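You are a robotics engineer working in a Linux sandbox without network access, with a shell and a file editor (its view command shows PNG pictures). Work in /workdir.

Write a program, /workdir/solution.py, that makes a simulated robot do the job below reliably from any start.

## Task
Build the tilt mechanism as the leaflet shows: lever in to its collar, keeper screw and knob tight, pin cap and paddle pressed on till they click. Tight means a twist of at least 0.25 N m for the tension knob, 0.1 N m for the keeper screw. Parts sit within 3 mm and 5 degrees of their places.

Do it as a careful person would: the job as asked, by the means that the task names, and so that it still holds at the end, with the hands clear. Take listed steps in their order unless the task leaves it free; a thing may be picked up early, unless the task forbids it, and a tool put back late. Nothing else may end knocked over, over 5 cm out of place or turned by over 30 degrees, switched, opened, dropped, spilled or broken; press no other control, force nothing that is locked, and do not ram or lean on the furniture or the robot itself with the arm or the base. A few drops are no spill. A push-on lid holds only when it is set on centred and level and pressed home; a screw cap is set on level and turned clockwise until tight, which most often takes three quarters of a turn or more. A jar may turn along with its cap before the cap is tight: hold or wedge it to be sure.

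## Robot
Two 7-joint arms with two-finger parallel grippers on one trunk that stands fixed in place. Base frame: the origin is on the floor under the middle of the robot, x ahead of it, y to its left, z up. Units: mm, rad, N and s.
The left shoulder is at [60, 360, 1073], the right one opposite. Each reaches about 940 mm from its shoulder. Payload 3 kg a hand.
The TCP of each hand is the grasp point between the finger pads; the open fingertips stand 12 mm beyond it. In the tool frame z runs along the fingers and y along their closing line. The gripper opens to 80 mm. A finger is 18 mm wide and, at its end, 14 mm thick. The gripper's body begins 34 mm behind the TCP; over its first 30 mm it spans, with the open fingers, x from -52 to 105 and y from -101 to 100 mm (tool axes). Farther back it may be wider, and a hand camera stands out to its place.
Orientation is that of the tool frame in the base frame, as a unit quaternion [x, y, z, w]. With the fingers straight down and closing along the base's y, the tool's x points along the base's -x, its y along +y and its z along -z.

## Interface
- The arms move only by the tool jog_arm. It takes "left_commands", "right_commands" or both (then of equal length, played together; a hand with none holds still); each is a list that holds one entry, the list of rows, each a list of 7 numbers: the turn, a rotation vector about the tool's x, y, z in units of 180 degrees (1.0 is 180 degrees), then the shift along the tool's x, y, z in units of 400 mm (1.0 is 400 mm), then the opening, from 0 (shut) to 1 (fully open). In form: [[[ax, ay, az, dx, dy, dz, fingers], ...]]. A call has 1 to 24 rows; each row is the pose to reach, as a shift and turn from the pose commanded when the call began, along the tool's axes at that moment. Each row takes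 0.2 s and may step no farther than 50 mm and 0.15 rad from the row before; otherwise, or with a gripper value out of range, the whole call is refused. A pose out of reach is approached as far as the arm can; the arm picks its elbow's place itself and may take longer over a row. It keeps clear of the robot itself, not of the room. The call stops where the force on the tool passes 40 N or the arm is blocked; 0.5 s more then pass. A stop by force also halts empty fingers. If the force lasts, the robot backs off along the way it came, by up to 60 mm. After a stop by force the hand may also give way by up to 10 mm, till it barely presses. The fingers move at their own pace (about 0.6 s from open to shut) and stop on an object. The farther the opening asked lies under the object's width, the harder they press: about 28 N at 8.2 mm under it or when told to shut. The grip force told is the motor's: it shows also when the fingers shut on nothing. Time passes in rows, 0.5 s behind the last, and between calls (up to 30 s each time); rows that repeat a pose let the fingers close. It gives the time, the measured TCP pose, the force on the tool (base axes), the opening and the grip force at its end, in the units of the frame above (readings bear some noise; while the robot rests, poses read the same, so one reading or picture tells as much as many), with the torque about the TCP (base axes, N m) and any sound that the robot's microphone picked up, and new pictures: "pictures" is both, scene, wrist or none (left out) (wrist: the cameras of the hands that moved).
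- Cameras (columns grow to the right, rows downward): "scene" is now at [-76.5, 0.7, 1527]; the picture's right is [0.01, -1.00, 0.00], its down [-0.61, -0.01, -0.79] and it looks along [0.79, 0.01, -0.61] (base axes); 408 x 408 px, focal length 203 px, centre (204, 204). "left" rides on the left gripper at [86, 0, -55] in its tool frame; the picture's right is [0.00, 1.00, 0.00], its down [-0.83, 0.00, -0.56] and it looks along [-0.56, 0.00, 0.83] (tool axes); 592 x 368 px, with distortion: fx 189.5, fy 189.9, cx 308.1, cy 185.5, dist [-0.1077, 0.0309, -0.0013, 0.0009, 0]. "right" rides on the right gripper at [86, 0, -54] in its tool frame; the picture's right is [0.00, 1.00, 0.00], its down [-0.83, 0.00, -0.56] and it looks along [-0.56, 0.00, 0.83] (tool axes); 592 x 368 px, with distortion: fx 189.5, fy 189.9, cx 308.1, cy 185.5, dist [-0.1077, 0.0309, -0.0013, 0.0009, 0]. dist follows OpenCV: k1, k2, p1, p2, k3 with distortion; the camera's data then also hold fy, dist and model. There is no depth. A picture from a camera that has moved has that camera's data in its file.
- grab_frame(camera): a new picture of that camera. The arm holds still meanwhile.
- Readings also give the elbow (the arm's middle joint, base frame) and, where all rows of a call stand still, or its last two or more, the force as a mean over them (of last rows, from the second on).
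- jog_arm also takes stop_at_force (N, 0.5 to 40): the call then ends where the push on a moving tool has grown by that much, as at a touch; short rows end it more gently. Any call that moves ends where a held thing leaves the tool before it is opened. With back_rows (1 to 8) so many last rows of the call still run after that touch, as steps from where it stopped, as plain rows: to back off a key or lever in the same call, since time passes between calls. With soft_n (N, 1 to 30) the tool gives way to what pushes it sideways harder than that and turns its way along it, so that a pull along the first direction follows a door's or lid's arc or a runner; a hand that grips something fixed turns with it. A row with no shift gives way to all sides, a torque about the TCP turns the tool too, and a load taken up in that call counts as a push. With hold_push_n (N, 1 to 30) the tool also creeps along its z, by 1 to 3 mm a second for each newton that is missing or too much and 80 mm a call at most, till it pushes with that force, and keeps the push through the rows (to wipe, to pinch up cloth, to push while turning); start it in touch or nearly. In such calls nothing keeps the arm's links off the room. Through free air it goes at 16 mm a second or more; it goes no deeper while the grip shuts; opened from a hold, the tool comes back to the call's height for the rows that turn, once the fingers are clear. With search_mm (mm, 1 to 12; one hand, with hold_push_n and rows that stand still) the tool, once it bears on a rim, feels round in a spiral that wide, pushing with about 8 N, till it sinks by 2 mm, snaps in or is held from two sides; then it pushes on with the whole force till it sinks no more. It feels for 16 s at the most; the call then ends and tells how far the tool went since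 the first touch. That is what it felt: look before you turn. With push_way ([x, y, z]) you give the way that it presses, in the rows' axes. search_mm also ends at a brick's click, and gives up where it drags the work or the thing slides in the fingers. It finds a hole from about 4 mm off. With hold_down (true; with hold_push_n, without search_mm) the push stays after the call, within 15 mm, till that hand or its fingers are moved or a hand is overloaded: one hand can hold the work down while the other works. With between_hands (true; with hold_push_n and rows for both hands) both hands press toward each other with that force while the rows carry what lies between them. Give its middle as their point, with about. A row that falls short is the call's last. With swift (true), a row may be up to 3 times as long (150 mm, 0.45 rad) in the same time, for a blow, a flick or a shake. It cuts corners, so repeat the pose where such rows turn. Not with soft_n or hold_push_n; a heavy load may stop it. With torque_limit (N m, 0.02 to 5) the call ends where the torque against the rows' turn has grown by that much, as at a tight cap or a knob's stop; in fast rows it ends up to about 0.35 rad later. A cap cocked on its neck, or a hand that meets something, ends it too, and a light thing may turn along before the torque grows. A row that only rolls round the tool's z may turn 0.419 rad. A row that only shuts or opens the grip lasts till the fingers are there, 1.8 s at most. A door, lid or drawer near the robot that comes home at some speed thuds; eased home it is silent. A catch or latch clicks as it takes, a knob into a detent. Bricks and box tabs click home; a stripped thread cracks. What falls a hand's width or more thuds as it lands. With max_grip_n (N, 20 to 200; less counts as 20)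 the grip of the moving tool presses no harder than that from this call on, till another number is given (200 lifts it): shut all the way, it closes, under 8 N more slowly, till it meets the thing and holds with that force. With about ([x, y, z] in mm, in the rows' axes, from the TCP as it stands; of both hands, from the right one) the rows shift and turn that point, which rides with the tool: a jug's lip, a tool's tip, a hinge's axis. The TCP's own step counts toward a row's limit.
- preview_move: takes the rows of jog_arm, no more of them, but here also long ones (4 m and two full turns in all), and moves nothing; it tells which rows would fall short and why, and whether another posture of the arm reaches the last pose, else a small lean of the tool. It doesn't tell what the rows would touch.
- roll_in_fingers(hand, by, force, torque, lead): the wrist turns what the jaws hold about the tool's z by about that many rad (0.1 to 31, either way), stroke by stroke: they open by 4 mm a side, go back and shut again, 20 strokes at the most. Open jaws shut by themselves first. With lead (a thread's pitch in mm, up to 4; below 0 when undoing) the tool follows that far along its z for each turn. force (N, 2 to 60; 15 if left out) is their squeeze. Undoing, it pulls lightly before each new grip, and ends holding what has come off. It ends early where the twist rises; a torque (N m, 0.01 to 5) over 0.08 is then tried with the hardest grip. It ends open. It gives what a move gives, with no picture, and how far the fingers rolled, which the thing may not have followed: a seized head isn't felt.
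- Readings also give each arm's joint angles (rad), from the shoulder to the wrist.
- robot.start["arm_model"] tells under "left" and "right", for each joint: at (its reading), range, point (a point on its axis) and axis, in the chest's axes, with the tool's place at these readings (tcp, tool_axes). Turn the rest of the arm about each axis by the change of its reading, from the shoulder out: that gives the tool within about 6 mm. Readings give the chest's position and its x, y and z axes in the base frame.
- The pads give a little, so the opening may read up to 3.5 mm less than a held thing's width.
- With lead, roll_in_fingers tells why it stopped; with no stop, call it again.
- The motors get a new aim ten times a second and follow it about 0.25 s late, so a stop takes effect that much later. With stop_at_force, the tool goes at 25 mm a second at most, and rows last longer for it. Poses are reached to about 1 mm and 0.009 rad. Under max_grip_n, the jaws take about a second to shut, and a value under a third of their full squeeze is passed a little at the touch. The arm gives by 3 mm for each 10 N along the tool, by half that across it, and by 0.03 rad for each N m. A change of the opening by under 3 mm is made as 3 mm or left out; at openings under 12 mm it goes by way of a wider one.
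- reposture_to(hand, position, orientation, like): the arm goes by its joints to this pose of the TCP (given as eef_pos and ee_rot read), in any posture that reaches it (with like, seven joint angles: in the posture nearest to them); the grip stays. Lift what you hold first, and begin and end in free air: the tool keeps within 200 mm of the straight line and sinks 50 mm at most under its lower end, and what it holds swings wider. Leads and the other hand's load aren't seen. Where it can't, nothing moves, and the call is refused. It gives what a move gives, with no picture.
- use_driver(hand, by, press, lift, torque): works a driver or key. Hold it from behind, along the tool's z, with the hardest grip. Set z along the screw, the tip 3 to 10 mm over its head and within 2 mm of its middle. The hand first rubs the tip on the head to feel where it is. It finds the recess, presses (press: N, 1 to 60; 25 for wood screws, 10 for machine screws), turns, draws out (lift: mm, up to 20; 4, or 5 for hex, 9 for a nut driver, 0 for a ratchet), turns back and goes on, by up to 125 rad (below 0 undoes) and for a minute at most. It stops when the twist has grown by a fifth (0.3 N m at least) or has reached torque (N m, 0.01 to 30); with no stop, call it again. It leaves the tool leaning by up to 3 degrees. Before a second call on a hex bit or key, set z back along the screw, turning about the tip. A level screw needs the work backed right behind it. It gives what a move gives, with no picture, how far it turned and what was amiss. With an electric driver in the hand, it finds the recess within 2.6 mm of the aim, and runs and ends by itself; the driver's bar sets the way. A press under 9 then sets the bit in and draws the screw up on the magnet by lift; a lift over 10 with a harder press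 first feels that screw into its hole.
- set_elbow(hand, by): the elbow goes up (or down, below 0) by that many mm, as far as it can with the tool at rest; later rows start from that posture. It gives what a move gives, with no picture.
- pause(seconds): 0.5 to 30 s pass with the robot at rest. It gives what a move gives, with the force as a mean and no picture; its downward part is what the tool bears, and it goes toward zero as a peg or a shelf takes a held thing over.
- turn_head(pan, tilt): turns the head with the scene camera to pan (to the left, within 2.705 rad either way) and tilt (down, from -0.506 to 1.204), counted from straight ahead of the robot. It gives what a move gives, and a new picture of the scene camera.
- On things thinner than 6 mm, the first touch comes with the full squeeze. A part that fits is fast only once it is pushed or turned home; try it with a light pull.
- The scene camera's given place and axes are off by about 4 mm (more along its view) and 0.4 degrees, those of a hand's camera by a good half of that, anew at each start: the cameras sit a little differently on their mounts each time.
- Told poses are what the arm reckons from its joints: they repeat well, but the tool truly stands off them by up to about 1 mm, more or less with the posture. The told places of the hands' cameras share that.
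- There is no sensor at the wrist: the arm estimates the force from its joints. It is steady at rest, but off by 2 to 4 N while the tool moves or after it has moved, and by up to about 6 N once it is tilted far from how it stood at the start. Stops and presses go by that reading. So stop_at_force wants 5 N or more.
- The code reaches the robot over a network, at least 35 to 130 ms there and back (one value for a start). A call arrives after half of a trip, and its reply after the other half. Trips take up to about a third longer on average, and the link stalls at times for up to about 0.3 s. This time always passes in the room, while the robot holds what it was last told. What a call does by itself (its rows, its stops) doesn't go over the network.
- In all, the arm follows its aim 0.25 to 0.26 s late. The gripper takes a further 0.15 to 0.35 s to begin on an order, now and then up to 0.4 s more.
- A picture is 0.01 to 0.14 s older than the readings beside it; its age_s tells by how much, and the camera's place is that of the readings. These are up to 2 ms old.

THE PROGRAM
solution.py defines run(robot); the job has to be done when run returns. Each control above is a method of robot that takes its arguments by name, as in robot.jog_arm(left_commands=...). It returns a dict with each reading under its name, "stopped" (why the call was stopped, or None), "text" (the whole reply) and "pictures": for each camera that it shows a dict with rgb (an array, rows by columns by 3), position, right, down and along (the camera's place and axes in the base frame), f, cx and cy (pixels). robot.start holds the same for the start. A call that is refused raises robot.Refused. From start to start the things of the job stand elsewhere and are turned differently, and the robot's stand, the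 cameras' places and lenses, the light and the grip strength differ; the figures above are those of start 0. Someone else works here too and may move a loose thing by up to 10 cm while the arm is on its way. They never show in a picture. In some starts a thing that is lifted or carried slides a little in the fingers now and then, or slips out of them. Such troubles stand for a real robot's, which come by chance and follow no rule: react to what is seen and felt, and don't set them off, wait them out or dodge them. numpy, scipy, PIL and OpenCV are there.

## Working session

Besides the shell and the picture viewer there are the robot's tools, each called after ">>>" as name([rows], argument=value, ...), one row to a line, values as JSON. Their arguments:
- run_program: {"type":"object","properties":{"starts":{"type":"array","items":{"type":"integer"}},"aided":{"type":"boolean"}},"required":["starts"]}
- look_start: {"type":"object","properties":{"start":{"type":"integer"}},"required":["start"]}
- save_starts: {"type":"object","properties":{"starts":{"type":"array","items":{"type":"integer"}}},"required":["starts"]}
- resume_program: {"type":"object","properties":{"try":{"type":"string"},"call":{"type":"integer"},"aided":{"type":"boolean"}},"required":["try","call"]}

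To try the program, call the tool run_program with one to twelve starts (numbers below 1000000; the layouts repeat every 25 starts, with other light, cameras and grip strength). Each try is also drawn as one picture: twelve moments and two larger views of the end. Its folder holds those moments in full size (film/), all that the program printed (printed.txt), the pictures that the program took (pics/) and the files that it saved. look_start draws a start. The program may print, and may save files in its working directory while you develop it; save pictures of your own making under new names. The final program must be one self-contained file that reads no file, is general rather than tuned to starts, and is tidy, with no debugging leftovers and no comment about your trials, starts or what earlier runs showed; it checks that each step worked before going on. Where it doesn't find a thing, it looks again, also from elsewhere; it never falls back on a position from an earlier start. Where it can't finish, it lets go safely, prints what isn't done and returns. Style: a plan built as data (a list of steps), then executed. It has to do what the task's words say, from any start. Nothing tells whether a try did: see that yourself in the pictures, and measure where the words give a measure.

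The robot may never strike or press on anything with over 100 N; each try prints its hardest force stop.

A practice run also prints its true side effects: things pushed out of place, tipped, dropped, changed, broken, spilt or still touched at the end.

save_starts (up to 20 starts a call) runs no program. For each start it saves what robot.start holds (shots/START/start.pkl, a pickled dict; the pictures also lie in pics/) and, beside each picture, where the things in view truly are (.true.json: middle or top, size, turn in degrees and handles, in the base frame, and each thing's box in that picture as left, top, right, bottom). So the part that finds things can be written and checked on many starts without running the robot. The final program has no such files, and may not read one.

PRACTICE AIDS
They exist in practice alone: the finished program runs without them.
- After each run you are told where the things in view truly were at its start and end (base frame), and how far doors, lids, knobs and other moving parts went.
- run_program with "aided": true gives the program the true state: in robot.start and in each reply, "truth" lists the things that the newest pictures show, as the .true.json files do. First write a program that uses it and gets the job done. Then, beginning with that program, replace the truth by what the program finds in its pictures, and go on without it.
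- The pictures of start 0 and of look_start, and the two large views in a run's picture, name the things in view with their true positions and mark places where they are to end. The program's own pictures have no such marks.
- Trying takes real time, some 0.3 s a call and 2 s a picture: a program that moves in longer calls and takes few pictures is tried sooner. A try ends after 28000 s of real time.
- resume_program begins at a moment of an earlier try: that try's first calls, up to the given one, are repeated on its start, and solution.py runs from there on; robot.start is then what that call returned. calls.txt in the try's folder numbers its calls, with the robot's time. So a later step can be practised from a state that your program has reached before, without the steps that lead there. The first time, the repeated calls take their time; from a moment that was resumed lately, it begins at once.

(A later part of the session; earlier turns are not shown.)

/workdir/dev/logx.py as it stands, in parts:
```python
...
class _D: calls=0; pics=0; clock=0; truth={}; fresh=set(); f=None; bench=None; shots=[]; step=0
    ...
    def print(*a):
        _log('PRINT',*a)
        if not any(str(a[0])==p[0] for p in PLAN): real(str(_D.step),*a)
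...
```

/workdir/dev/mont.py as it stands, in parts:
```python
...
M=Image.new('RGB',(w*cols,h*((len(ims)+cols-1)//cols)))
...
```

>>> run_program(starts=[162,163,164,165,166,167,168,169,170,171,172,173])

```text
start 162: the program ran to its end; ended at 1593 s after 670 calls; force stops 0; side effects: none; picture: runs/069_start162/film.png
truly, at the start (base frame, mm): mechanism plate middle [790.0, 90.0, 790.0], turned -90.0 degrees; rubber stop middle [642.0, 159.0, 756.0], turned -94.0 degrees; rocker housing middle [695.0, 250.0, 787.0], turned -90.0 degrees; pivot pin middle [626.0, 371.0, 763.0], turned -180.0 degrees; tension spring middle [863.0, 263.0, 769.0], turned -93.0 degrees; spring sleeve middle [569.0, 282.0, 764.0], turned 70.0 degrees; spring washer middle [755.0, 375.0, 758.0], turned -90.0 degrees; height lever middle [621.0, -140.0, 763.0], turned -180.0 degrees; lever keeper middle [686.0, -331.0, 769.0], turned -91.0 degrees; short gas lift middle [682.0, -190.0, 777.0], turned 0.0 degrees; pin cap middle [824.0, -334.0, 757.0], turned 60.0 degrees; tension knob middle [722.0, 468.0, 770.0], turned 31.0 degrees; keeper screw middle [581.0, -353.0, 744.0], turned -121.0 degrees; height paddle middle [763.0, -199.0, 757.0], turned 94.0 degrees; cross screwdriver middle [835.0, -200.0, 764.0], turned -90.0 degrees; mechanism parts board middle [760.0, 50.0, 757.0], turned -90.0 degrees
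truly, at the end (base frame, mm): mechanism plate middle [705.0, 105.0, 790.0], turned -100.0 degrees; rocker housing middle [720.0, 101.0, 808.0], turned -101.0 degrees; pivot pin middle [712.0, 105.0, 791.0], turned 170.0 degrees; tension spring middle [770.0, 92.0, 794.0], turned -131.0 degrees; spring sleeve middle [770.0, 93.0, 792.0], turned -87.0 degrees; spring washer middle [769.0, 93.0, 816.0], turned -85.0 degrees; height lever middle [648.0, 45.0, 799.0], turned 166.0 degrees; lever keeper middle [640.0, 71.0, 808.0], turned -102.0 degrees; short gas lift middle [686.0, 108.0, 921.0], turned -17.0 degrees; pin cap middle [704.0, 62.0, 791.0], turned 170.0 degrees; tension knob middle [769.0, 93.0, 840.0], turned -31.0 degrees; keeper screw middle [624.0, 74.0, 804.0], turned 119.0 degrees; height paddle middle [626.0, -80.0, 797.0], turned 160.0 degrees
find the parts
bring the plate within reach of both hands
  trouble: the left hand did not get hold of the stop
bring the plate within reach of both hands
calibrate the hand cameras on the plate
set the rubber stop on its peg
lower the housing between the cheeks
push the pivot pin through
press the pin cap on
set the spring over the stud
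set the sleeve over the spring
lay the washer on the spring
screw the tension knob on tight
push the lever in to its collar
set the keeper over the lever
set the keeper screw in its hole
tighten the keeper screw
put the screwdriver back
press the paddle on
stand the gas lift in the socket
take the hands away
The tilt mechanism is built.

start 163: the program ran to its end; ended at 1637 s after 695 calls; force stops 0; side effects: none; picture: runs/069_start163/film.png
truly, at the start (base frame, mm): mechanism plate middle [791.0, 23.0, 790.0], turned 5.0 degrees; rubber stop middle [814.0, 234.0, 756.0], turned 87.0 degrees; rocker housing middle [695.0, 200.0, 787.0], turned -90.0 degrees; pivot pin middle [625.0, 321.0, 763.0], turned -180.0 degrees; tension spring middle [868.0, 296.0, 769.0], turned -79.0 degrees; spring sleeve middle [663.0, 459.0, 765.0], turned 72.0 degrees; spring washer middle [755.0, 325.0, 758.0], turned -90.0 degrees; height lever middle [622.0, -190.0, 763.0], turned -180.0 degrees; lever keeper middle [811.0, -399.0, 769.0], turned 127.0 degrees; short gas lift middle [683.0, -240.0, 777.0], turned 0.0 degrees; pin cap middle [781.0, -349.0, 757.0], turned 105.0 degrees; tension knob middle [813.0, 407.0, 770.0], turned 107.0 degrees; keeper screw middle [691.0, -414.0, 753.0], turned -118.0 degrees; height paddle middle [764.0, -249.0, 757.0], turned 95.0 degrees; cross screwdriver middle [836.0, -249.0, 764.0], turned -90.0 degrees; mechanism parts board middle [761.0, 0.0, 757.0], turned -90.0 degrees
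truly, at the end (base frame, mm): mechanism plate middle [704.0, 54.0, 790.0], turned -100.0 degrees; rocker housing middle [719.0, 51.0, 808.0], turned -100.0 degrees; pivot pin middle [711.0, 55.0, 791.0], turned 170.0 degrees; tension spring middle [768.0, 42.0, 794.0], turned -118.0 degrees; spring sleeve middle [768.0, 43.0, 792.0], turned -146.0 degrees; spring washer middle [769.0, 43.0, 816.0], turned -130.0 degrees; height lever middle [648.0, -6.0, 799.0], turned 166.0 degrees; lever keeper middle [639.0, 19.0, 808.0], turned -101.0 degrees; short gas lift middle [684.0, 57.0, 921.0], turned -40.0 degrees; pin cap middle [703.0, 12.0, 791.0], turned -10.0 degrees; tension knob middle [768.0, 43.0, 840.0], turned 34.0 degrees; keeper screw middle [623.0, 22.0, 804.0], turned 169.0 degrees; height paddle middle [626.0, -131.0, 797.0], turned 24.0 degrees
find the parts
bring the plate within reach of both hands
calibrate the hand cameras on the plate
set the rubber stop on its peg
lower the housing between the cheeks
push the pivot pin through
press the pin cap on
set the spring over the stud
set the sleeve over the spring
lay the washer on the spring
screw the tension knob on tight
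push the lever in to its collar
set the keeper over the lever
set the keeper screw in its hole
tighten the keeper screw
  trouble: the left hand did not get through: stopped in row 4 (left hand): the held thing left the tool; the commanded pose is now the measured one
tighten the keeper screw
put the screwdriver back
press the paddle on
stand the gas lift in the socket
take the hands away
The tilt mechanism is built.

start 164: the program ran to its end; ended at 1693 s after 703 calls; force stops 0; side effects: none; picture: runs/069_start164/film.png
truly, at the start (base frame, mm): mechanism plate middle [790.0, 40.0, 790.0], turned -90.0 degrees; rubber stop middle [760.0, 224.0, 756.0], turned -109.0 degrees; rocker housing middle [638.0, 183.0, 787.0], turned 90.0 degrees; pivot pin middle [626.0, 321.0, 763.0], turned -180.0 degrees; tension spring middle [862.0, 287.0, 769.0], turned 7.0 degrees; spring sleeve middle [634.0, 462.0, 765.0], turned 56.0 degrees; spring washer middle [755.0, 325.0, 758.0], turned -90.0 degrees; height lever middle [621.0, -190.0, 763.0], turned -180.0 degrees; lever keeper middle [727.0, -377.0, 769.0], turned -127.0 degrees; short gas lift middle [682.0, -240.0, 777.0], turned 0.0 degrees; pin cap middle [784.0, -340.0, 757.0], turned 12.0 degrees; tension knob middle [711.0, 412.0, 770.0], turned 2.0 degrees; keeper screw middle [683.0, -435.0, 753.0], turned -55.0 degrees; height paddle middle [763.0, -249.0, 757.0], turned 93.0 degrees
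truly, at the end (base frame, mm): mechanism plate middle [705.0, 53.0, 790.0], turned -100.0 degrees; rocker housing middle [720.0, 51.0, 808.0], turned -100.0 degrees; pivot pin middle [712.0, 53.0, 791.0], turned 170.0 degrees; tension spring middle [769.0, 43.0, 794.0], turned -35.0 degrees; spring sleeve middle [770.0, 42.0, 792.0], turned -133.0 degrees; spring washer middle [769.0, 42.0, 816.0], turned -89.0 degrees; height lever middle [648.0, -6.0, 799.0], turned 166.0 degrees; lever keeper middle [639.0, 19.0, 808.0], turned -102.0 degrees; short gas lift middle [685.0, 57.0, 921.0], turned -24.0 degrees; pin cap middle [704.0, 10.0, 791.0], turned 170.0 degrees; tension knob middle [769.0, 41.0, 840.0], turned -54.0 degrees; keeper screw middle [623.0, 22.0, 804.0], turned 139.0 degrees; height paddle middle [625.0, -131.0, 797.0], turned 18.0 degrees
find the parts
bring the plate within reach of both hands
calibrate the hand cameras on the plate
set the rubber stop on its peg
lower the housing between the cheeks
  trouble: the housing is no longer where it was
lower the housing between the cheeks
push the pivot pin through
press the pin cap on
set the spring over the stud
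set the sleeve over the spring
lay the washer on the spring
screw the tension knob on tight
push the lever in to its collar
set the keeper over the lever
set the keeper screw in its hole
tighten the keeper screw
put the screwdriver back
press the paddle on
stand the gas lift in the socket
take the hands away
The tilt mechanism is built.

start 165: the program ran to its end; ended at 1669 s after 706 calls; force stops 0; side effects: none; picture: runs/069_start165/film.png
truly, at the start (base frame, mm): mechanism plate middle [793.0, 48.0, 790.0], turned -91.0 degrees; rubber stop middle [813.0, 368.0, 756.0], turned 93.0 degrees; rocker housing middle [838.0, 200.0, 787.0], turned -80.0 degrees; pivot pin middle [633.0, 331.0, 763.0], turned 179.0 degrees; tension spring middle [869.0, 378.0, 769.0], turned -151.0 degrees; spring sleeve middle [659.0, 457.0, 767.0], turned -101.0 degrees; spring washer middle [762.0, 333.0, 758.0], turned -91.0 degrees; height lever middle [620.0, -180.0, 763.0], turned 179.0 degrees; lever keeper middle [756.0, -138.0, 769.0], turned 88.0 degrees; short gas lift middle [680.0, -231.0, 777.0], turned -1.0 degrees; pin cap middle [689.0, -382.0, 757.0], turned -110.0 degrees; tension knob middle [741.0, 410.0, 770.0], turned 55.0 degrees; keeper screw middle [563.0, -258.0, 744.0], turned 164.0 degrees; height paddle middle [761.0, -241.0, 757.0], turned 95.0 degrees; cross screwdriver middle [833.0, -243.0, 764.0], turned -91.0 degrees; mechanism parts board middle [762.0, 8.0, 757.0], turned -91.0 degrees
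truly, at the end (base frame, mm): mechanism plate middle [708.0, 60.0, 790.0], turned -101.0 degrees; rocker housing middle [723.0, 57.0, 808.0], turned -101.0 degrees; pivot pin middle [714.0, 61.0, 791.0], turned 169.0 degrees; tension spring middle [772.0, 47.0, 794.0], turned 107.0 degrees; spring sleeve middle [773.0, 47.0, 792.0], turned 68.0 degrees; spring washer middle [772.0, 48.0, 816.0], turned -58.0 degrees; height lever middle [650.0, 2.0, 799.0], turned 165.0 degrees; lever keeper middle [642.0, 27.0, 808.0], turned -103.0 degrees; short gas lift middle [689.0, 64.0, 921.0], turned -24.0 degrees; pin cap middle [706.0, 18.0, 791.0], turned -11.0 degrees; tension knob middle [772.0, 48.0, 840.0], turned -60.0 degrees; keeper screw middle [625.0, 30.0, 804.0], turned 84.0 degrees; height paddle middle [625.0, -123.0, 797.0], turned -5.0 degrees
find the parts
bring the plate within reach of both hands
calibrate the hand cameras on the plate
set the rubber stop on its peg
lower the housing between the cheeks
push the pivot pin through
press the pin cap on
set the spring over the stud
set the sleeve over the spring
lay the washer on the spring
screw the tension knob on tight
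push the lever in to its collar
set the keeper over the lever
  trouble: the keeper does not go in
set the keeper over the lever
set the keeper screw in its hole
tighten the keeper screw
put the screwdriver back
press the paddle on
stand the gas lift in the socket
take the hands away
The tilt mechanism is built.

start 166: the program ran to its end; ended at 1556 s after 652 calls; force stops 0; side effects: none; picture: runs/069_start166/film.png
truly, at the start (base frame, mm): mechanism plate middle [792.0, 48.0, 790.0], turned -91.0 degrees; rubber stop middle [796.0, 278.0, 756.0], turned -77.0 degrees; rocker housing middle [700.0, 210.0, 787.0], turned -91.0 degrees; pivot pin middle [633.0, 333.0, 763.0], turned 179.0 degrees; tension spring middle [863.0, 299.0, 769.0], turned 111.0 degrees; spring sleeve middle [724.0, 438.0, 767.0], turned 91.0 degrees; spring washer middle [763.0, 334.0, 758.0], turned -91.0 degrees; height lever middle [618.0, -178.0, 763.0], turned 179.0 degrees; lever keeper middle [766.0, -125.0, 769.0], turned 106.0 degrees; short gas lift middle [679.0, -229.0, 777.0], turned -1.0 degrees; pin cap middle [708.0, -91.0, 757.0], turned -70.0 degrees; tension knob middle [852.0, 410.0, 770.0], turned 117.0 degrees; keeper screw middle [572.0, -185.0, 744.0], turned 171.0 degrees; height paddle middle [759.0, -240.0, 757.0], turned 93.0 degrees; cross screwdriver middle [831.0, -242.0, 764.0], turned -91.0 degrees; mechanism parts board middle [761.0, 9.0, 757.0], turned -91.0 degrees
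truly, at the end (base frame, mm): mechanism plate middle [708.0, 63.0, 790.0], turned -101.0 degrees; rocker housing middle [723.0, 60.0, 808.0], turned -100.0 degrees; pivot pin middle [715.0, 64.0, 791.0], turned 169.0 degrees; tension spring middle [773.0, 52.0, 794.0], turned 41.0 degrees; spring sleeve middle [774.0, 51.0, 792.0], turned -96.0 degrees; spring washer middle [771.0, 51.0, 816.0], turned -116.0 degrees; height lever middle [650.0, 4.0, 799.0], turned 165.0 degrees; lever keeper middle [642.0, 30.0, 808.0], turned -101.0 degrees; short gas lift middle [688.0, 67.0, 921.0], turned -26.0 degrees; pin cap middle [706.0, 21.0, 791.0], turned -11.0 degrees; tension knob middle [772.0, 51.0, 840.0], turned -22.0 degrees; keeper screw middle [626.0, 32.0, 804.0], turned -163.0 degrees; height paddle middle [626.0, -121.0, 797.0], turned -7.0 degrees
find the parts
bring the plate within reach of both hands
calibrate the hand cameras on the plate
set the rubber stop on its peg
lower the housing between the cheeks
push the pivot pin through
press the pin cap on
set the spring over the stud
set the sleeve over the spring
lay the washer on the spring
screw the tension knob on tight
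push the lever in to its collar
set the keeper over the lever
set the keeper screw in its hole
tighten the keeper screw
put the screwdriver back
press the paddle on
stand the gas lift in the socket
take the hands away
The tilt mechanism is built.

start 167: the program ran to its end; ended at 1851 s after 790 calls; force stops 0; side effects: none; picture: runs/069_start167/film.png
truly, at the start (base frame, mm): mechanism plate middle [711.0, 31.0, 790.0], turned 81.0 degrees; rubber stop middle [680.0, 279.0, 756.0], turned -88.0 degrees; rocker housing middle [700.0, 190.0, 787.0], turned -91.0 degrees; pivot pin middle [633.0, 312.0, 763.0], turned 179.0 degrees; tension spring middle [820.0, 248.0, 769.0], turned 27.0 degrees; spring sleeve middle [601.0, 448.0, 764.0], turned -129.0 degrees; spring washer middle [762.0, 314.0, 758.0], turned -91.0 degrees; height lever middle [619.0, -198.0, 763.0], turned 179.0 degrees; lever keeper middle [658.0, -377.0, 769.0], turned -98.0 degrees; short gas lift middle [680.0, -249.0, 777.0], turned 0.0 degrees; pin cap middle [859.0, -126.0, 757.0], turned 99.0 degrees; tension knob middle [732.0, 397.0, 770.0], turned -53.0 degrees; keeper screw middle [575.0, -184.0, 748.0], turned 165.0 degrees; height paddle middle [761.0, -260.0, 757.0], turned 87.0 degrees; cross screwdriver middle [833.0, -262.0, 764.0], turned -91.0 degrees; mechanism parts board middle [762.0, -11.0, 757.0], turned -91.0 degrees
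truly, at the end (base frame, mm): mechanism plate middle [707.0, 42.0, 790.0], turned -101.0 degrees; rocker housing middle [722.0, 40.0, 808.0], turned -101.0 degrees; pivot pin middle [714.0, 43.0, 791.0], turned 169.0 degrees; tension spring middle [771.0, 31.0, 794.0], turned -36.0 degrees; spring sleeve middle [772.0, 30.0, 792.0], turned -6.0 degrees; spring washer middle [771.0, 31.0, 816.0], turned -70.0 degrees; height lever middle [649.0, -16.0, 799.0], turned 165.0 degrees; lever keeper middle [641.0, 8.0, 808.0], turned -102.0 degrees; short gas lift middle [687.0, 46.0, 921.0], turned -32.0 degrees; pin cap middle [705.0, 0.0, 791.0], turned -11.0 degrees; tension knob middle [771.0, 30.0, 840.0], turned -118.0 degrees; keeper screw middle [625.0, 12.0, 804.0], turned 111.0 degrees; height paddle middle [626.0, -141.0, 797.0], turned 159.0 degrees
find the parts
bring the plate within reach of both hands
calibrate the hand cameras on the plate
set the rubber stop on its peg
lower the housing between the cheeks
push the pivot pin through
press the pin cap on
set the spring over the stud
set the sleeve over the spring
lay the washer on the spring
screw the tension knob on tight
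push the lever in to its collar
set the keeper over the lever
set the keeper screw in its hole
  trouble: the screw does not go in
set the keeper screw in its hole
  trouble: the screw does not go in
set the keeper screw in its hole
tighten the keeper screw
put the screwdriver back
press the paddle on
stand the gas lift in the socket
take the hands away
The tilt mechanism is built.

start 168: the program ran to its end; ended at 1579 s after 646 calls; force stops 0; side effects: none; picture: runs/069_start168/film.png
truly, at the start (base frame, mm): mechanism plate middle [790.0, 40.0, 790.0], turned -90.0 degrees; rubber stop middle [798.0, 346.0, 756.0], turned -2.0 degrees; rocker housing middle [714.0, 198.0, 787.0], turned 91.0 degrees; pivot pin middle [626.0, 321.0, 763.0], turned -180.0 degrees; tension spring middle [699.0, 295.0, 769.0], turned 49.0 degrees; spring sleeve middle [570.0, 280.0, 764.0], turned -9.0 degrees; spring washer middle [755.0, 325.0, 758.0], turned -90.0 degrees; height lever middle [621.0, -190.0, 763.0], turned -180.0 degrees; lever keeper middle [811.0, -400.0, 769.0], turned 136.0 degrees; short gas lift middle [682.0, -240.0, 777.0], turned 0.0 degrees; pin cap middle [740.0, -113.0, 757.0], turned -9.0 degrees; tension knob middle [697.0, 467.0, 765.0], turned -50.0 degrees; keeper screw middle [679.0, -419.0, 753.0], turned 118.0 degrees; height paddle middle [763.0, -249.0, 757.0], turned 94.0 degrees; mechanism parts board middle [760.0, 0.0, 757.0], turned -90.0 degrees; cross screwdriver middle [835.0, -250.0, 764.0], turned -90.0 degrees
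truly, at the end (base frame, mm): mechanism plate middle [705.0, 54.0, 790.0], turned -100.0 degrees; rocker housing middle [720.0, 52.0, 808.0], turned -100.0 degrees; pivot pin middle [712.0, 55.0, 791.0], turned 170.0 degrees; tension spring middle [769.0, 44.0, 794.0], turned -5.0 degrees; spring sleeve middle [769.0, 43.0, 792.0], turned 158.0 degrees; spring washer middle [769.0, 43.0, 816.0], turned -114.0 degrees; height lever middle [648.0, -5.0, 799.0], turned 166.0 degrees; lever keeper middle [640.0, 21.0, 808.0], turned -100.0 degrees; short gas lift middle [685.0, 58.0, 921.0], turned -26.0 degrees; pin cap middle [704.0, 12.0, 791.0], turned 170.0 degrees; tension knob middle [769.0, 43.0, 840.0], turned -125.0 degrees; keeper screw middle [623.0, 23.0, 804.0], turned 171.0 degrees; height paddle middle [627.0, -130.0, 797.0], turned 63.0 degrees
find the parts
bring the plate within reach of both hands
calibrate the hand cameras on the plate
set the rubber stop on its peg
lower the housing between the cheeks
push the pivot pin through
press the pin cap on
set the spring over the stud
set the sleeve over the spring
lay the washer on the spring
screw the tension knob on tight
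push the lever in to its collar
set the keeper over the lever
set the keeper screw in its hole
tighten the keeper screw
put the screwdriver back
press the paddle on
stand the gas lift in the socket
take the hands away
The tilt mechanism is built.

start 169: the program ran to its end; ended at 1595 s after 671 calls; force stops 0; side effects: none; picture: runs/069_start169/film.png
truly, at the start (base frame, mm): mechanism plate middle [790.0, 140.0, 790.0], turned -90.0 degrees; rubber stop middle [664.0, 470.0, 756.0], turned -90.0 degrees; rocker housing middle [695.0, 300.0, 787.0], turned -90.0 degrees; pivot pin middle [626.0, 421.0, 763.0], turned -180.0 degrees; tension spring middle [841.0, 361.0, 769.0], turned -8.0 degrees; spring sleeve middle [701.0, 560.0, 765.0], turned 137.0 degrees; spring washer middle [755.0, 425.0, 758.0], turned -90.0 degrees; height lever middle [621.0, -90.0, 763.0], turned -180.0 degrees; lever keeper middle [779.0, -214.0, 769.0], turned 77.0 degrees; short gas lift middle [682.0, -140.0, 777.0], turned 0.0 degrees; pin cap middle [795.0, -282.0, 757.0], turned 83.0 degrees; tension knob middle [784.0, 514.0, 770.0], turned -113.0 degrees; height paddle middle [763.0, -149.0, 757.0], turned 94.0 degrees; cross screwdriver middle [835.0, -150.0, 764.0], turned -90.0 degrees
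truly, at the end (base frame, mm): mechanism plate middle [704.0, 154.0, 790.0], turned -100.0 degrees; rocker housing middle [718.0, 151.0, 808.0], turned -100.0 degrees; tension spring middle [767.0, 142.0, 794.0], turned -34.0 degrees; spring sleeve middle [767.0, 142.0, 792.0], turned -56.0 degrees; spring washer middle [767.0, 142.0, 816.0], turned -130.0 degrees; height lever middle [647.0, 94.0, 799.0], turned 166.0 degrees; lever keeper middle [639.0, 119.0, 808.0], turned -102.0 degrees; short gas lift middle [684.0, 157.0, 921.0], turned -1.0 degrees; pin cap middle [703.0, 111.0, 791.0], turned 170.0 degrees; tension knob middle [768.0, 143.0, 840.0], turned -162.0 degrees; keeper screw middle [622.0, 122.0, 804.0], turned 119.0 degrees; height paddle middle [626.0, -31.0, 797.0], turned 1.0 degrees
find the parts
bring the plate within reach of both hands
calibrate the hand cameras on the plate
set the rubber stop on its peg
lower the housing between the cheeks
push the pivot pin through
press the pin cap on
set the spring over the stud
set the sleeve over the spring
lay the washer on the spring
screw the tension knob on tight
push the lever in to its collar
set the keeper over the lever
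set the keeper screw in its hole
  trouble: the screw does not go in
set the keeper screw in its hole
tighten the keeper screw
put the screwdriver back
press the paddle on
stand the gas lift in the socket
take the hands away
The tilt mechanism is built.

start 170: the program ran to its end; ended at 1570 s after 645 calls; force stops 0; side effects: none; picture: runs/069_start170/film.png
truly, at the start (base frame, mm): mechanism plate middle [813.0, 128.0, 790.0], turned -96.0 degrees; rubber stop middle [837.0, 477.0, 756.0], turned 70.0 degrees; rocker housing middle [676.0, 305.0, 787.0], turned 106.0 degrees; pivot pin middle [626.0, 421.0, 763.0], turned -180.0 degrees; tension spring middle [838.0, 323.0, 769.0], turned 62.0 degrees; spring sleeve middle [791.0, 535.0, 767.0], turned -158.0 degrees; spring washer middle [755.0, 425.0, 758.0], turned -90.0 degrees; height lever middle [621.0, -90.0, 763.0], turned -180.0 degrees; lever keeper middle [835.0, -302.0, 769.0], turned 50.0 degrees; short gas lift middle [682.0, -140.0, 777.0], turned 0.0 degrees; pin cap middle [778.0, -309.0, 757.0], turned 138.0 degrees; tension knob middle [568.0, 527.0, 765.0], turned 91.0 degrees; keeper screw middle [582.0, -314.0, 748.0], turned 142.0 degrees; height paddle middle [763.0, -149.0, 757.0], turned 96.0 degrees; cross screwdriver middle [835.0, -150.0, 764.0], turned -90.0 degrees; mechanism parts board middle [760.0, 100.0, 757.0], turned -90.0 degrees
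truly, at the end (base frame, mm): mechanism plate middle [706.0, 154.0, 790.0], turned -100.0 degrees; rocker housing middle [720.0, 152.0, 808.0], turned -100.0 degrees; tension spring middle [769.0, 143.0, 794.0], turned 23.0 degrees; spring sleeve middle [770.0, 143.0, 792.0], turned 101.0 degrees; spring washer middle [770.0, 143.0, 816.0], turned -100.0 degrees; height lever middle [649.0, 95.0, 799.0], turned 166.0 degrees; lever keeper middle [641.0, 120.0, 808.0], turned -102.0 degrees; short gas lift middle [686.0, 158.0, 921.0], turned -10.0 degrees; pin cap middle [704.0, 112.0, 791.0], turned 170.0 degrees; tension knob middle [770.0, 143.0, 840.0], turned 131.0 degrees; keeper screw middle [624.0, 123.0, 804.0], turned 178.0 degrees; height paddle middle [627.0, -30.0, 797.0], turned 165.0 degrees
find the parts
bring the plate within reach of both hands
calibrate the hand cameras on the plate
set the rubber stop on its peg
lower the housing between the cheeks
push the pivot pin through
press the pin cap on
set the spring over the stud
set the sleeve over the spring
lay the washer on the spring
screw the tension knob on tight
push the lever in to its collar
set the keeper over the lever
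set the keeper screw in its hole
tighten the keeper screw
put the screwdriver back
press the paddle on
stand the gas lift in the socket
take the hands away
The tilt mechanism is built.

start 171: the program ran to its end; ended at 1790 s after 775 calls; force stops 0; side effects: none; picture: runs/069_start171/film.png
truly, at the start (base frame, mm): mechanism plate middle [790.0, 40.0, 790.0], turned -90.0 degrees; rubber stop middle [668.0, 332.0, 756.0], turned -118.0 degrees; rocker housing middle [868.0, 362.0, 787.0], turned -44.0 degrees; pivot pin middle [626.0, 321.0, 763.0], turned -180.0 degrees; tension spring middle [872.0, 181.0, 769.0], turned -84.0 degrees; spring sleeve middle [616.0, 426.0, 767.0], turned 170.0 degrees; spring washer middle [755.0, 325.0, 758.0], turned -90.0 degrees; height lever middle [621.0, -190.0, 763.0], turned -180.0 degrees; lever keeper middle [838.0, -392.0, 769.0], turned -11.0 degrees; short gas lift middle [682.0, -240.0, 777.0], turned 0.0 degrees; pin cap middle [662.0, -91.0, 757.0], turned -103.0 degrees; tension knob middle [743.0, 466.0, 765.0], turned 4.0 degrees; keeper screw middle [658.0, -411.0, 753.0], turned -35.0 degrees; height paddle middle [763.0, -249.0, 757.0], turned 96.0 degrees; cross screwdriver middle [835.0, -250.0, 764.0], turned -90.0 degrees; mechanism parts board middle [760.0, 0.0, 757.0], turned -90.0 degrees
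truly, at the end (base frame, mm): mechanism plate middle [703.0, 53.0, 790.0], turned -100.0 degrees; rocker housing middle [717.0, 50.0, 808.0], turned -101.0 degrees; pivot pin middle [709.0, 53.0, 791.0], turned 170.0 degrees; tension spring middle [767.0, 41.0, 794.0], turned -125.0 degrees; spring sleeve middle [767.0, 41.0, 792.0], turned -81.0 degrees; spring washer middle [766.0, 41.0, 816.0], turned -115.0 degrees; height lever middle [646.0, -6.0, 799.0], turned 166.0 degrees; lever keeper middle [637.0, 18.0, 808.0], turned -102.0 degrees; short gas lift middle [683.0, 56.0, 921.0], turned -26.0 degrees; pin cap middle [701.0, 10.0, 791.0], turned -10.0 degrees; tension knob middle [767.0, 41.0, 840.0], turned -44.0 degrees; keeper screw middle [621.0, 22.0, 804.0], turned -28.0 degrees; height paddle middle [623.0, -131.0, 797.0], turned 117.0 degrees
find the parts
bring the plate within reach of both hands
calibrate the hand cameras on the plate
set the rubber stop on its peg
lower the housing between the cheeks
push the pivot pin through
press the pin cap on
set the spring over the stud
set the sleeve over the spring
lay the washer on the spring
screw the tension knob on tight
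push the lever in to its collar
set the keeper over the lever
  trouble: the keeper does not go in
set the keeper over the lever
set the keeper screw in its hole
tighten the keeper screw
put the screwdriver back
press the paddle on
stand the gas lift in the socket
take the hands away
The tilt mechanism is built.

start 172: the program ran to its end; ended at 1754 s after 718 calls; force stops 0; side effects: none; picture: runs/069_start172/film.png
truly, at the start (base frame, mm): mechanism plate middle [805.0, 116.0, 790.0], turned -89.0 degrees; rubber stop middle [871.0, 257.0, 756.0], turned 136.0 degrees; rocker housing middle [678.0, 281.0, 787.0], turned -92.0 degrees; pivot pin middle [626.0, 371.0, 763.0], turned -180.0 degrees; tension spring middle [798.0, 303.0, 769.0], turned -115.0 degrees; spring sleeve middle [570.0, 477.0, 764.0], turned -20.0 degrees; spring washer middle [755.0, 375.0, 758.0], turned -90.0 degrees; height lever middle [621.0, -140.0, 763.0], turned -180.0 degrees; lever keeper middle [762.0, -264.0, 769.0], turned 104.0 degrees; short gas lift middle [682.0, -190.0, 777.0], turned 0.0 degrees; pin cap middle [767.0, -350.0, 757.0], turned -163.0 degrees; tension knob middle [796.0, 467.0, 770.0], turned 17.0 degrees; keeper screw middle [666.0, -413.0, 744.0], turned -52.0 degrees; height paddle middle [763.0, -199.0, 757.0], turned 95.0 degrees; cross screwdriver middle [835.0, -200.0, 764.0], turned -90.0 degrees
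truly, at the end (base frame, mm): mechanism plate middle [706.0, 100.0, 790.0], turned -100.0 degrees; rocker housing middle [721.0, 98.0, 808.0], turned -100.0 degrees; pivot pin middle [712.0, 100.0, 791.0], turned -10.0 degrees; tension spring middle [771.0, 88.0, 794.0], turned -126.0 degrees; spring sleeve middle [772.0, 87.0, 792.0], turned 125.0 degrees; spring washer middle [770.0, 89.0, 816.0], turned -145.0 degrees; height lever middle [649.0, 41.0, 799.0], turned 166.0 degrees; lever keeper middle [641.0, 66.0, 808.0], turned -101.0 degrees; short gas lift middle [686.0, 104.0, 921.0], turned -18.0 degrees; pin cap middle [705.0, 57.0, 791.0], turned -10.0 degrees; tension knob middle [770.0, 88.0, 840.0], turned -48.0 degrees; keeper screw middle [624.0, 69.0, 804.0], turned -2.0 degrees; height paddle middle [627.0, -84.0, 797.0], turned -5.0 degrees
find the parts
bring the plate within reach of both hands
calibrate the hand cameras on the plate
set the rubber stop on its peg
lower the housing between the cheeks
push the pivot pin through
press the pin cap on
set the spring over the stud
set the sleeve over the spring
lay the washer on the spring
screw the tension knob on tight
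push the lever in to its collar
set the keeper over the lever
set the keeper screw in its hole
  trouble: the screw does not go in
set the keeper screw in its hole
tighten the keeper screw
put the screwdriver back
press the paddle on
stand the gas lift in the socket
take the hands away
The tilt mechanism is built.

start 173: the program ran to its end; ended at 1815 s after 783 calls; force stops 0; side effects: none; picture: runs/069_start173/film.png
truly, at the start (base frame, mm): mechanism plate middle [840.0, 90.0, 790.0], turned -90.0 degrees; rubber stop middle [815.0, 331.0, 756.0], turned -91.0 degrees; rocker housing middle [745.0, 250.0, 787.0], turned -90.0 degrees; pivot pin middle [676.0, 371.0, 763.0], turned -180.0 degrees; tension spring middle [734.0, 322.0, 769.0], turned 94.0 degrees; spring sleeve middle [741.0, 495.0, 767.0], turned 175.0 degrees; spring washer middle [805.0, 375.0, 758.0], turned -90.0 degrees; height lever middle [671.0, -140.0, 763.0], turned -180.0 degrees; lever keeper middle [747.0, -355.0, 769.0], turned -90.0 degrees; short gas lift middle [732.0, -190.0, 777.0], turned 1.0 degrees; pin cap middle [750.0, -319.0, 757.0], turned -55.0 degrees; tension knob middle [839.0, 444.0, 770.0], turned 142.0 degrees; keeper screw middle [704.0, -385.0, 753.0], turned 48.0 degrees; height paddle middle [813.0, -199.0, 757.0], turned 93.0 degrees; mechanism parts board middle [810.0, 50.0, 757.0], turned -90.0 degrees; cross screwdriver middle [885.0, -200.0, 764.0], turned -90.0 degrees
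truly, at the end (base frame, mm): mechanism plate middle [751.0, 114.0, 790.0], turned -97.0 degrees; rocker housing middle [766.0, 112.0, 808.0], turned -97.0 degrees; pivot pin middle [757.0, 115.0, 791.0], turned -7.0 degrees; tension spring middle [815.0, 107.0, 794.0], turned 42.0 degrees; spring sleeve middle [814.0, 108.0, 792.0], turned 137.0 degrees; spring washer middle [815.0, 106.0, 816.0], turned -157.0 degrees; height lever middle [698.0, 51.0, 799.0], turned 169.0 degrees; lever keeper middle [688.0, 76.0, 808.0], turned -99.0 degrees; short gas lift middle [731.0, 116.0, 921.0], turned 13.0 degrees; pin cap middle [752.0, 71.0, 791.0], turned 173.0 degrees; tension knob middle [816.0, 106.0, 840.0], turned -107.0 degrees; keeper screw middle [671.0, 78.0, 804.0], turned -124.0 degrees; height paddle middle [683.0, -75.0, 797.0], turned 49.0 degrees
find the parts
bring the plate within reach of both hands
calibrate the hand cameras on the plate
set the rubber stop on its peg
lower the housing between the cheeks
push the pivot pin through
press the pin cap on
set the spring over the stud
set the sleeve over the spring
lay the washer on the spring
screw the tension knob on tight
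push the lever in to its collar
set the keeper over the lever
set the keeper screw in its hole
tighten the keeper screw
put the screwdriver back
press the paddle on
  trouble: the paddle is no longer where it was
press the paddle on
  trouble: the paddle is not in its seat
press the paddle on
  trouble: the paddle does not go in
press the paddle on
stand the gas lift in the socket
take the hands away
The tilt mechanism is built.
```

```bash
cd /workdir; ls runs/069_start162 runs/069_start162/film | head -40; cat dev/mont.py; for s in 162 163 164 165 166 167 168 169 170 171 172 173; do grep -i -h "hardest\|force stop" runs/069_start$s/*.txt | head -1; done
```

```text
runs/069_start162:
calls.txt
film
film.png
pics
printed.txt
solution.py

runs/069_start162/film:
00_0s.png
01_55s.png
02_110s.png
03_165s.png
04_234s.png
05_328s.png
06_506s.png
07_772s.png
08_952s.png
09_1113s.png
10_1371s.png
11_1593s.png
import sys,glob
from PIL import Image,ImageDraw
# usage: mont.py out cols scale crop(l,t,r,b or -) files...
out,cols,sc,crop=sys.argv[1],int(sys.argv[2]),float(sys.argv[3]),sys.argv[4]
ims=[]
for f in sys.argv[5:]:
    im=Image.open(f).convert('RGB')
    if crop!='-': im=im.crop(tuple(map(int,crop.split(','))))
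    if 'left' in f.split('/')[-1] or 'right' in f.split('/')[-1]: im=im.rotate(180)
    im=im.resize((int(im.width*sc),int(im.height*sc)),Image.BICUBIC)
    ImageDraw.Draw(im).text((3,3),f.split('/')[-1][:-4],fill=(255,255,0))
    ims.append(im)
w=max(i.width for i in ims);h=max(i.height for i in ims)
M=Image.new('RGB',(w*cols,h*((len(ims)+cols-1)//cols)))
for k,i in enumerate(ims): M.paste(i,(k%cols*w,k//cols*h))
M.save(out)
```

View /workdir/runs/069_start173/film.png

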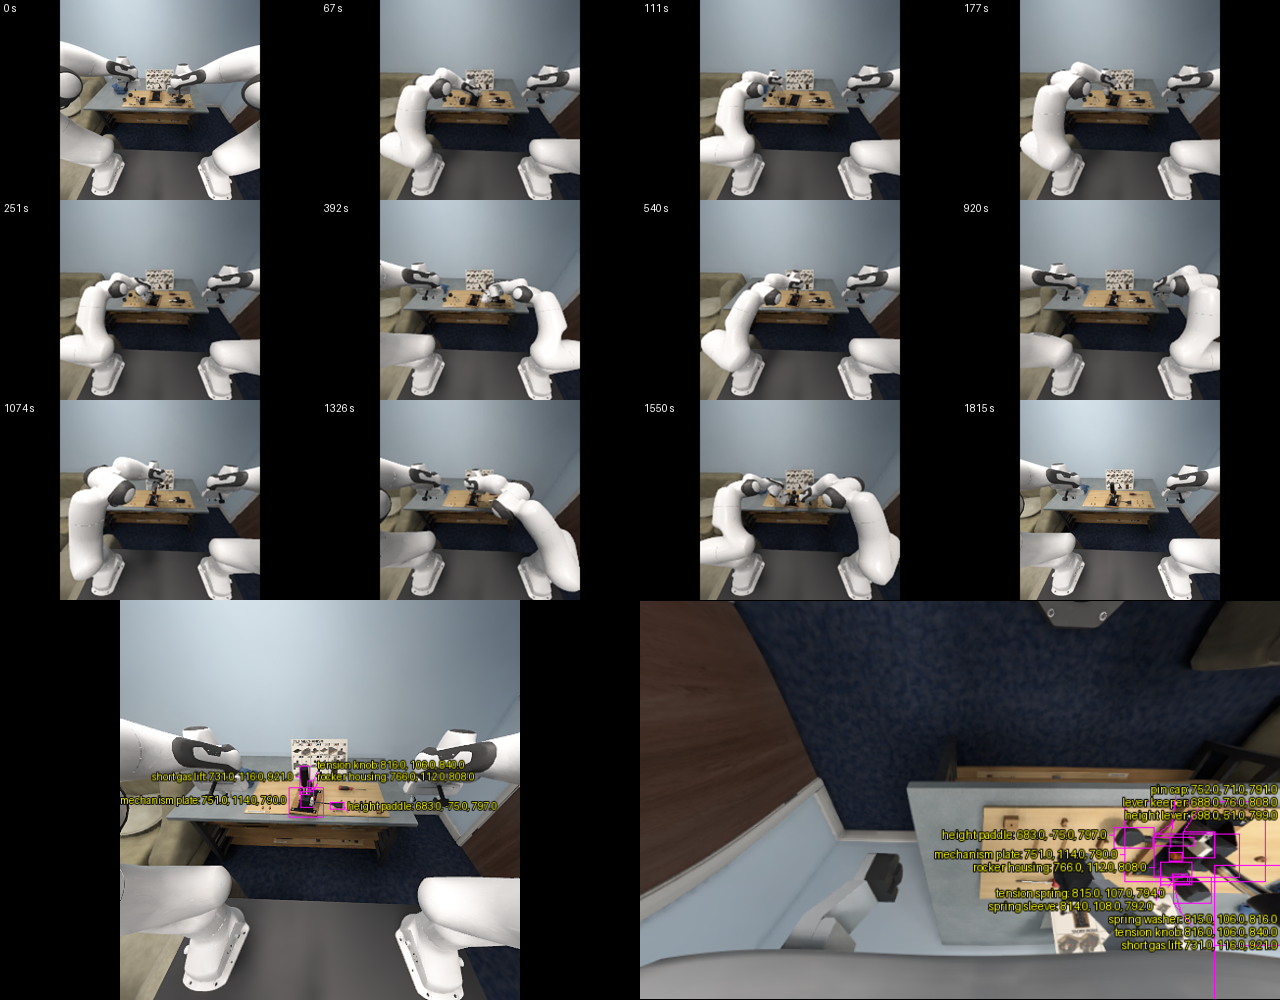

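```bash
cd /workdir; export OMP_NUM_THREADS=1
cat > tmp/chk69.py <<'E'
import numpy as np
N="housing pin spring sleeve washer lever keeper gas cap knob screw paddle".split()
D={
162:((705,105,-100),[(720,101,808),(712,105,791),(770,92,794),(770,93,792),(769,93,816),(648,45,799),(640,71,808),(686,108,921),(704,62,791),(769,93,840),(624,74,804),(626,-80,797)]),
163:((704,54,-100),[(719,51,808),(711,55,791),(768,42,794),(768,43,792),(769,43,816),(648,-6,799),(639,19,808),(684,57,921),(703,12,791),(768,43,840),(623,22,804),(626,-131,797)]),
164:((705,53,-100),[(720,51,808),(712,53,791),(769,43,794),(770,42,792),(769,42,816),(648,-6,799),(639,19,808),(685,57,921),(704,10,791),(769,41,840),(623,22,804),(625,-131,797)]),
165:((708,60,-101),[(723,57,808),(714,61,791),(772,47,794),(773,47,792),(772,48,816),(650,2,799),(642,27,808),(689,64,921),(706,18,791),(772,48,840),(625,30,804),(625,-123,797)]),
166:((708,63,-101),[(723,60,808),(715,64,791),(773,52,794),(774,51,792),(771,51,816),(650,4,799),(642,30,808),(688,67,921),(706,21,791),(772,51,840),(626,32,804),(626,-121,797)]),
167:((707,42,-101),[(722,40,808),(714,43,791),(771,31,794),(772,30,792),(771,31,816),(649,-16,799),(641,8,808),(687,46,921),(705,0,791),(771,30,840),(625,12,804),(626,-141,797)]),
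168:((705,54,-100),[(720,52,808),(712,55,791),(769,44,794),(769,43,792),(769,43,816),(648,-5,799),(640,21,808),(685,58,921),(704,12,791),(769,43,840),(623,23,804),(627,-130,797)]),
169:((704,154,-100),[(718,151,808),None,(767,142,794),(767,142,792),(767,142,816),(647,94,799),(639,119,808),(684,157,921),(703,111,791),(768,143,840),(622,122,804),(626,-31,797)]),
170:((706,154,-100),[(720,152,808),None,(769,143,794),(770,143,792),(770,143,816),(649,95,799),(641,120,808),(686,158,921),(704,112,791),(770,143,840),(624,123,804),(627,-30,797)]),
171:((703,53,-100),[(717,50,808),(709,53,791),(767,41,794),(767,41,792),(766,41,816),(646,-6,799),(637,18,808),(683,56,921),(701,10,791),(767,41,840),(621,22,804),(623,-131,797)]),
172:((706,100,-100),[(721,98,808),(712,100,791),(771,88,794),(772,87,792),(770,89,816),(649,41,799),(641,66,808),(686,104,921),(705,57,791),(770,88,840),(624,69,804),(627,-84,797)]),
173:((751,114,-97),[(766,112,808),(757,115,791),(815,107,794),(814,108,792),(815,106,816),(698,51,799),(688,76,808),(731,116,921),(752,71,791),(816,106,840),(671,78,804),(683,-75,797)]),
}
R={}
for s,((x,y,a),P) in D.items():
    t=np.radians(a+90);M=np.array([[np.cos(t),np.sin(t)],[-np.sin(t),np.cos(t)]])
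    R[s]=np.array([[*(M@(np.array(p[:2])-(x,y))),p[2]] if p else [np.nan]*3 for p in P])
A=np.array(list(R.values()));med=np.nanmedian(A,0)
for i,n in enumerate(N): print(n,med[i].round(1),'max dev',np.nanmax(np.abs(A[:,i]-med[i]),0).round(1))
E
python3 tmp/chk69.py
F=""; for s in 162 163 164 165 166 167 168 169 170 171 172 173; do f=$(ls runs/069_start$s/pics/*.png | tail -1); cp $f tmp/e${s}_$(basename $f | sed 's/.*_//'); F="$F tmp/e${s}_$(basename $f | sed 's/.*_//')"; done; python3 dev/mont.py tmp/end69.png 3 0.85 - $F
```

```text
housing [ 1.51e+01 -1.00e-01  8.08e+02] max dev [1.  1.3 0. ]
pin [  6.7   1.9 791. ] max dev [1.  0.9 0. ]
spring [ 6.50e+01 -2.00e-01  7.94e+02] max dev [1.3 1.8 0. ]
sleeve [6.55e+01 3.00e-01 7.92e+02] max dev [2.3 1.6 0. ]
washer [6.49e+01 3.00e-01 8.16e+02] max dev [1.  1.2 0. ]
lever [-45.9 -68.  799. ] max dev [1.1 1.  0. ]
keeper [-58.2 -45.  808. ] max dev [0.9 1.2 0. ]
gas [-2.03e+01  1.00e-01  9.21e+02] max dev [1.1 0.6 0. ]
cap [  6.3 -42.1 791. ] max dev [0.9 0.6 0. ]
knob [6.51e+01 3.00e-01 8.40e+02] max dev [0.4 1.  0. ]
screw [-75.3 -44.9 804. ] max dev [1.1 1.1 0. ]
paddle [ -45.5 -195.3  797. ] max dev [1.3 1.  0. ]
```

View /workdir/tmp/end69.png

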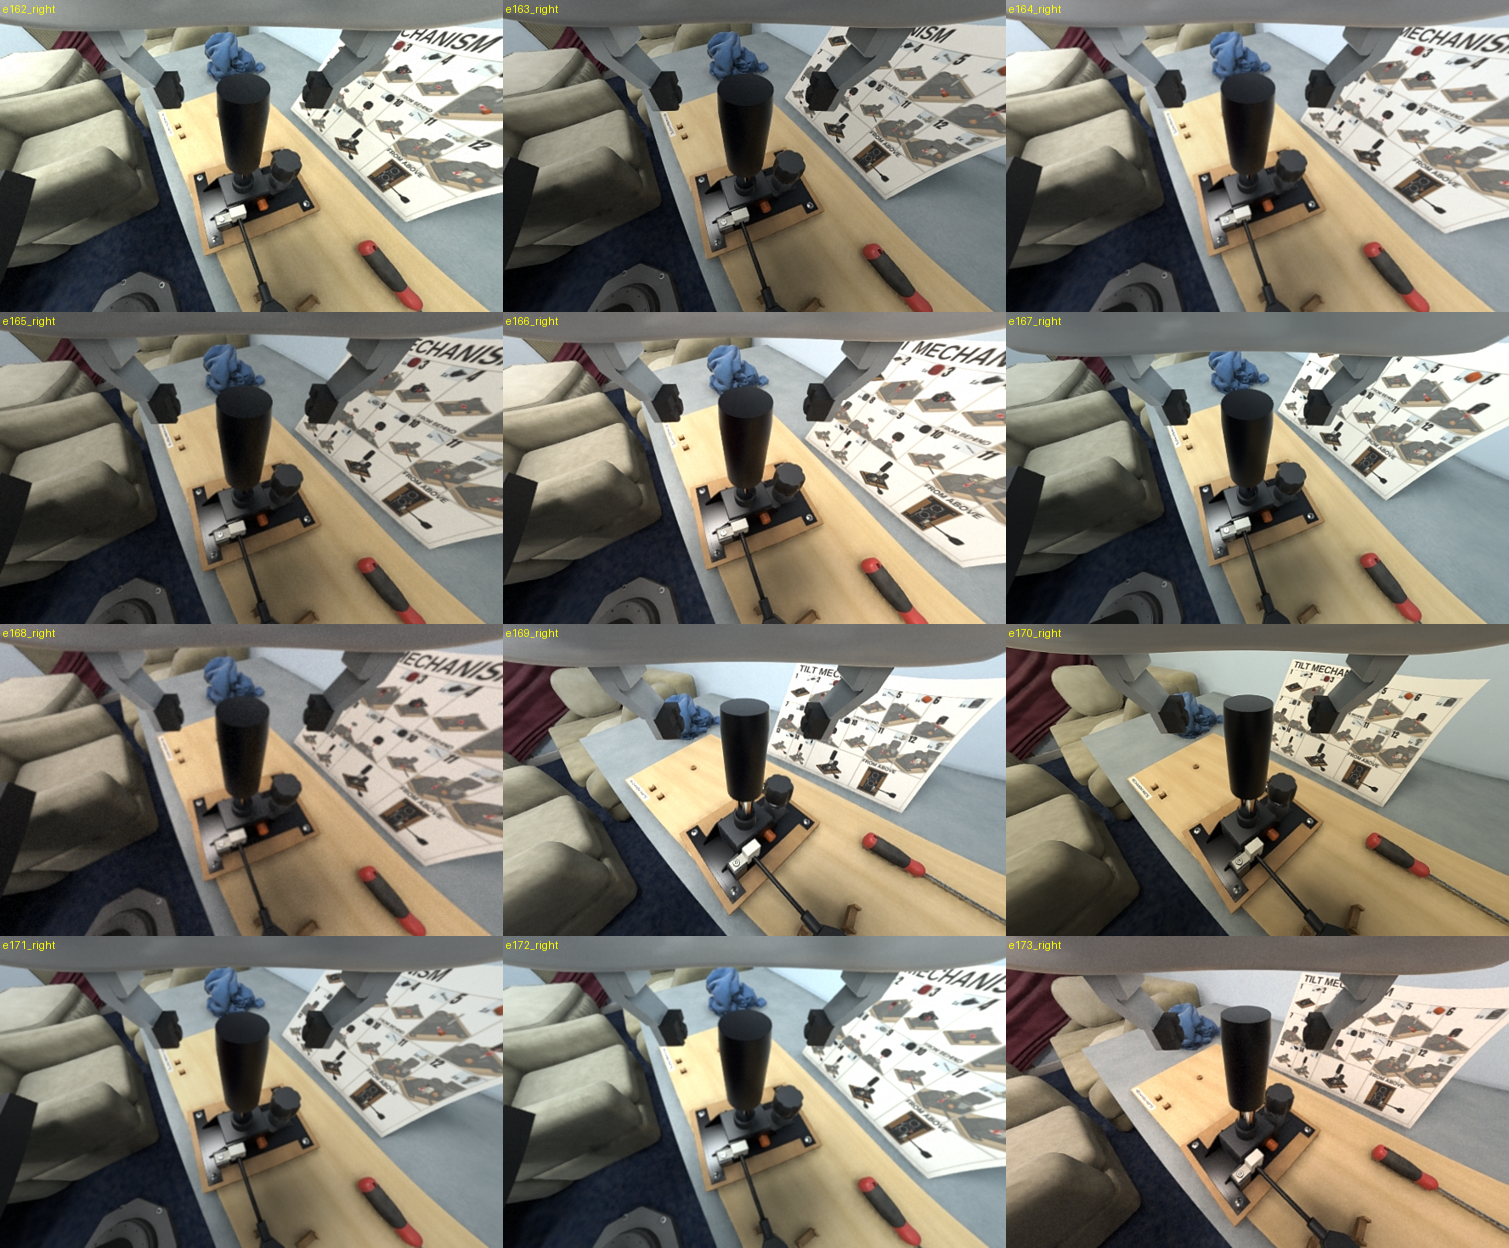

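```bash
cd /workdir; head -5 runs/069_start163/calls.txt; sed -n 420,424p runs/069_start163/calls.txt | cut -c1-300; for s in 162 163 164 165 166 167 168 169 170 171 172 173; do echo "$s: $(grep -c -i 'left the tool' runs/069_start$s/calls.txt) $(grep -c -i 'thud' runs/069_start$s/calls.txt) $(grep -c -i 'crack' runs/069_start$s/calls.txt)"; done
```

```text
1 0.1 s grab_frame
2 1.7 s jog_arm
3 1.8 s grab_frame
4 3.0 s jog_arm
5 3.1 s grab_frame
420 989.0 s jog_arm
421 989.1 s grab_frame
422 992.0 s jog_arm
423 993.7 s jog_arm
424 995.3 s jog_arm
162: 0 0 0
163: 0 0 0
164: 0 0 0
165: 0 0 0
166: 0 0 0
167: 0 0 0
168: 0 0 0
169: 0 0 0
170: 0 0 0
171: 0 0 0
172: 0 0 0
173: 0 0 0
```

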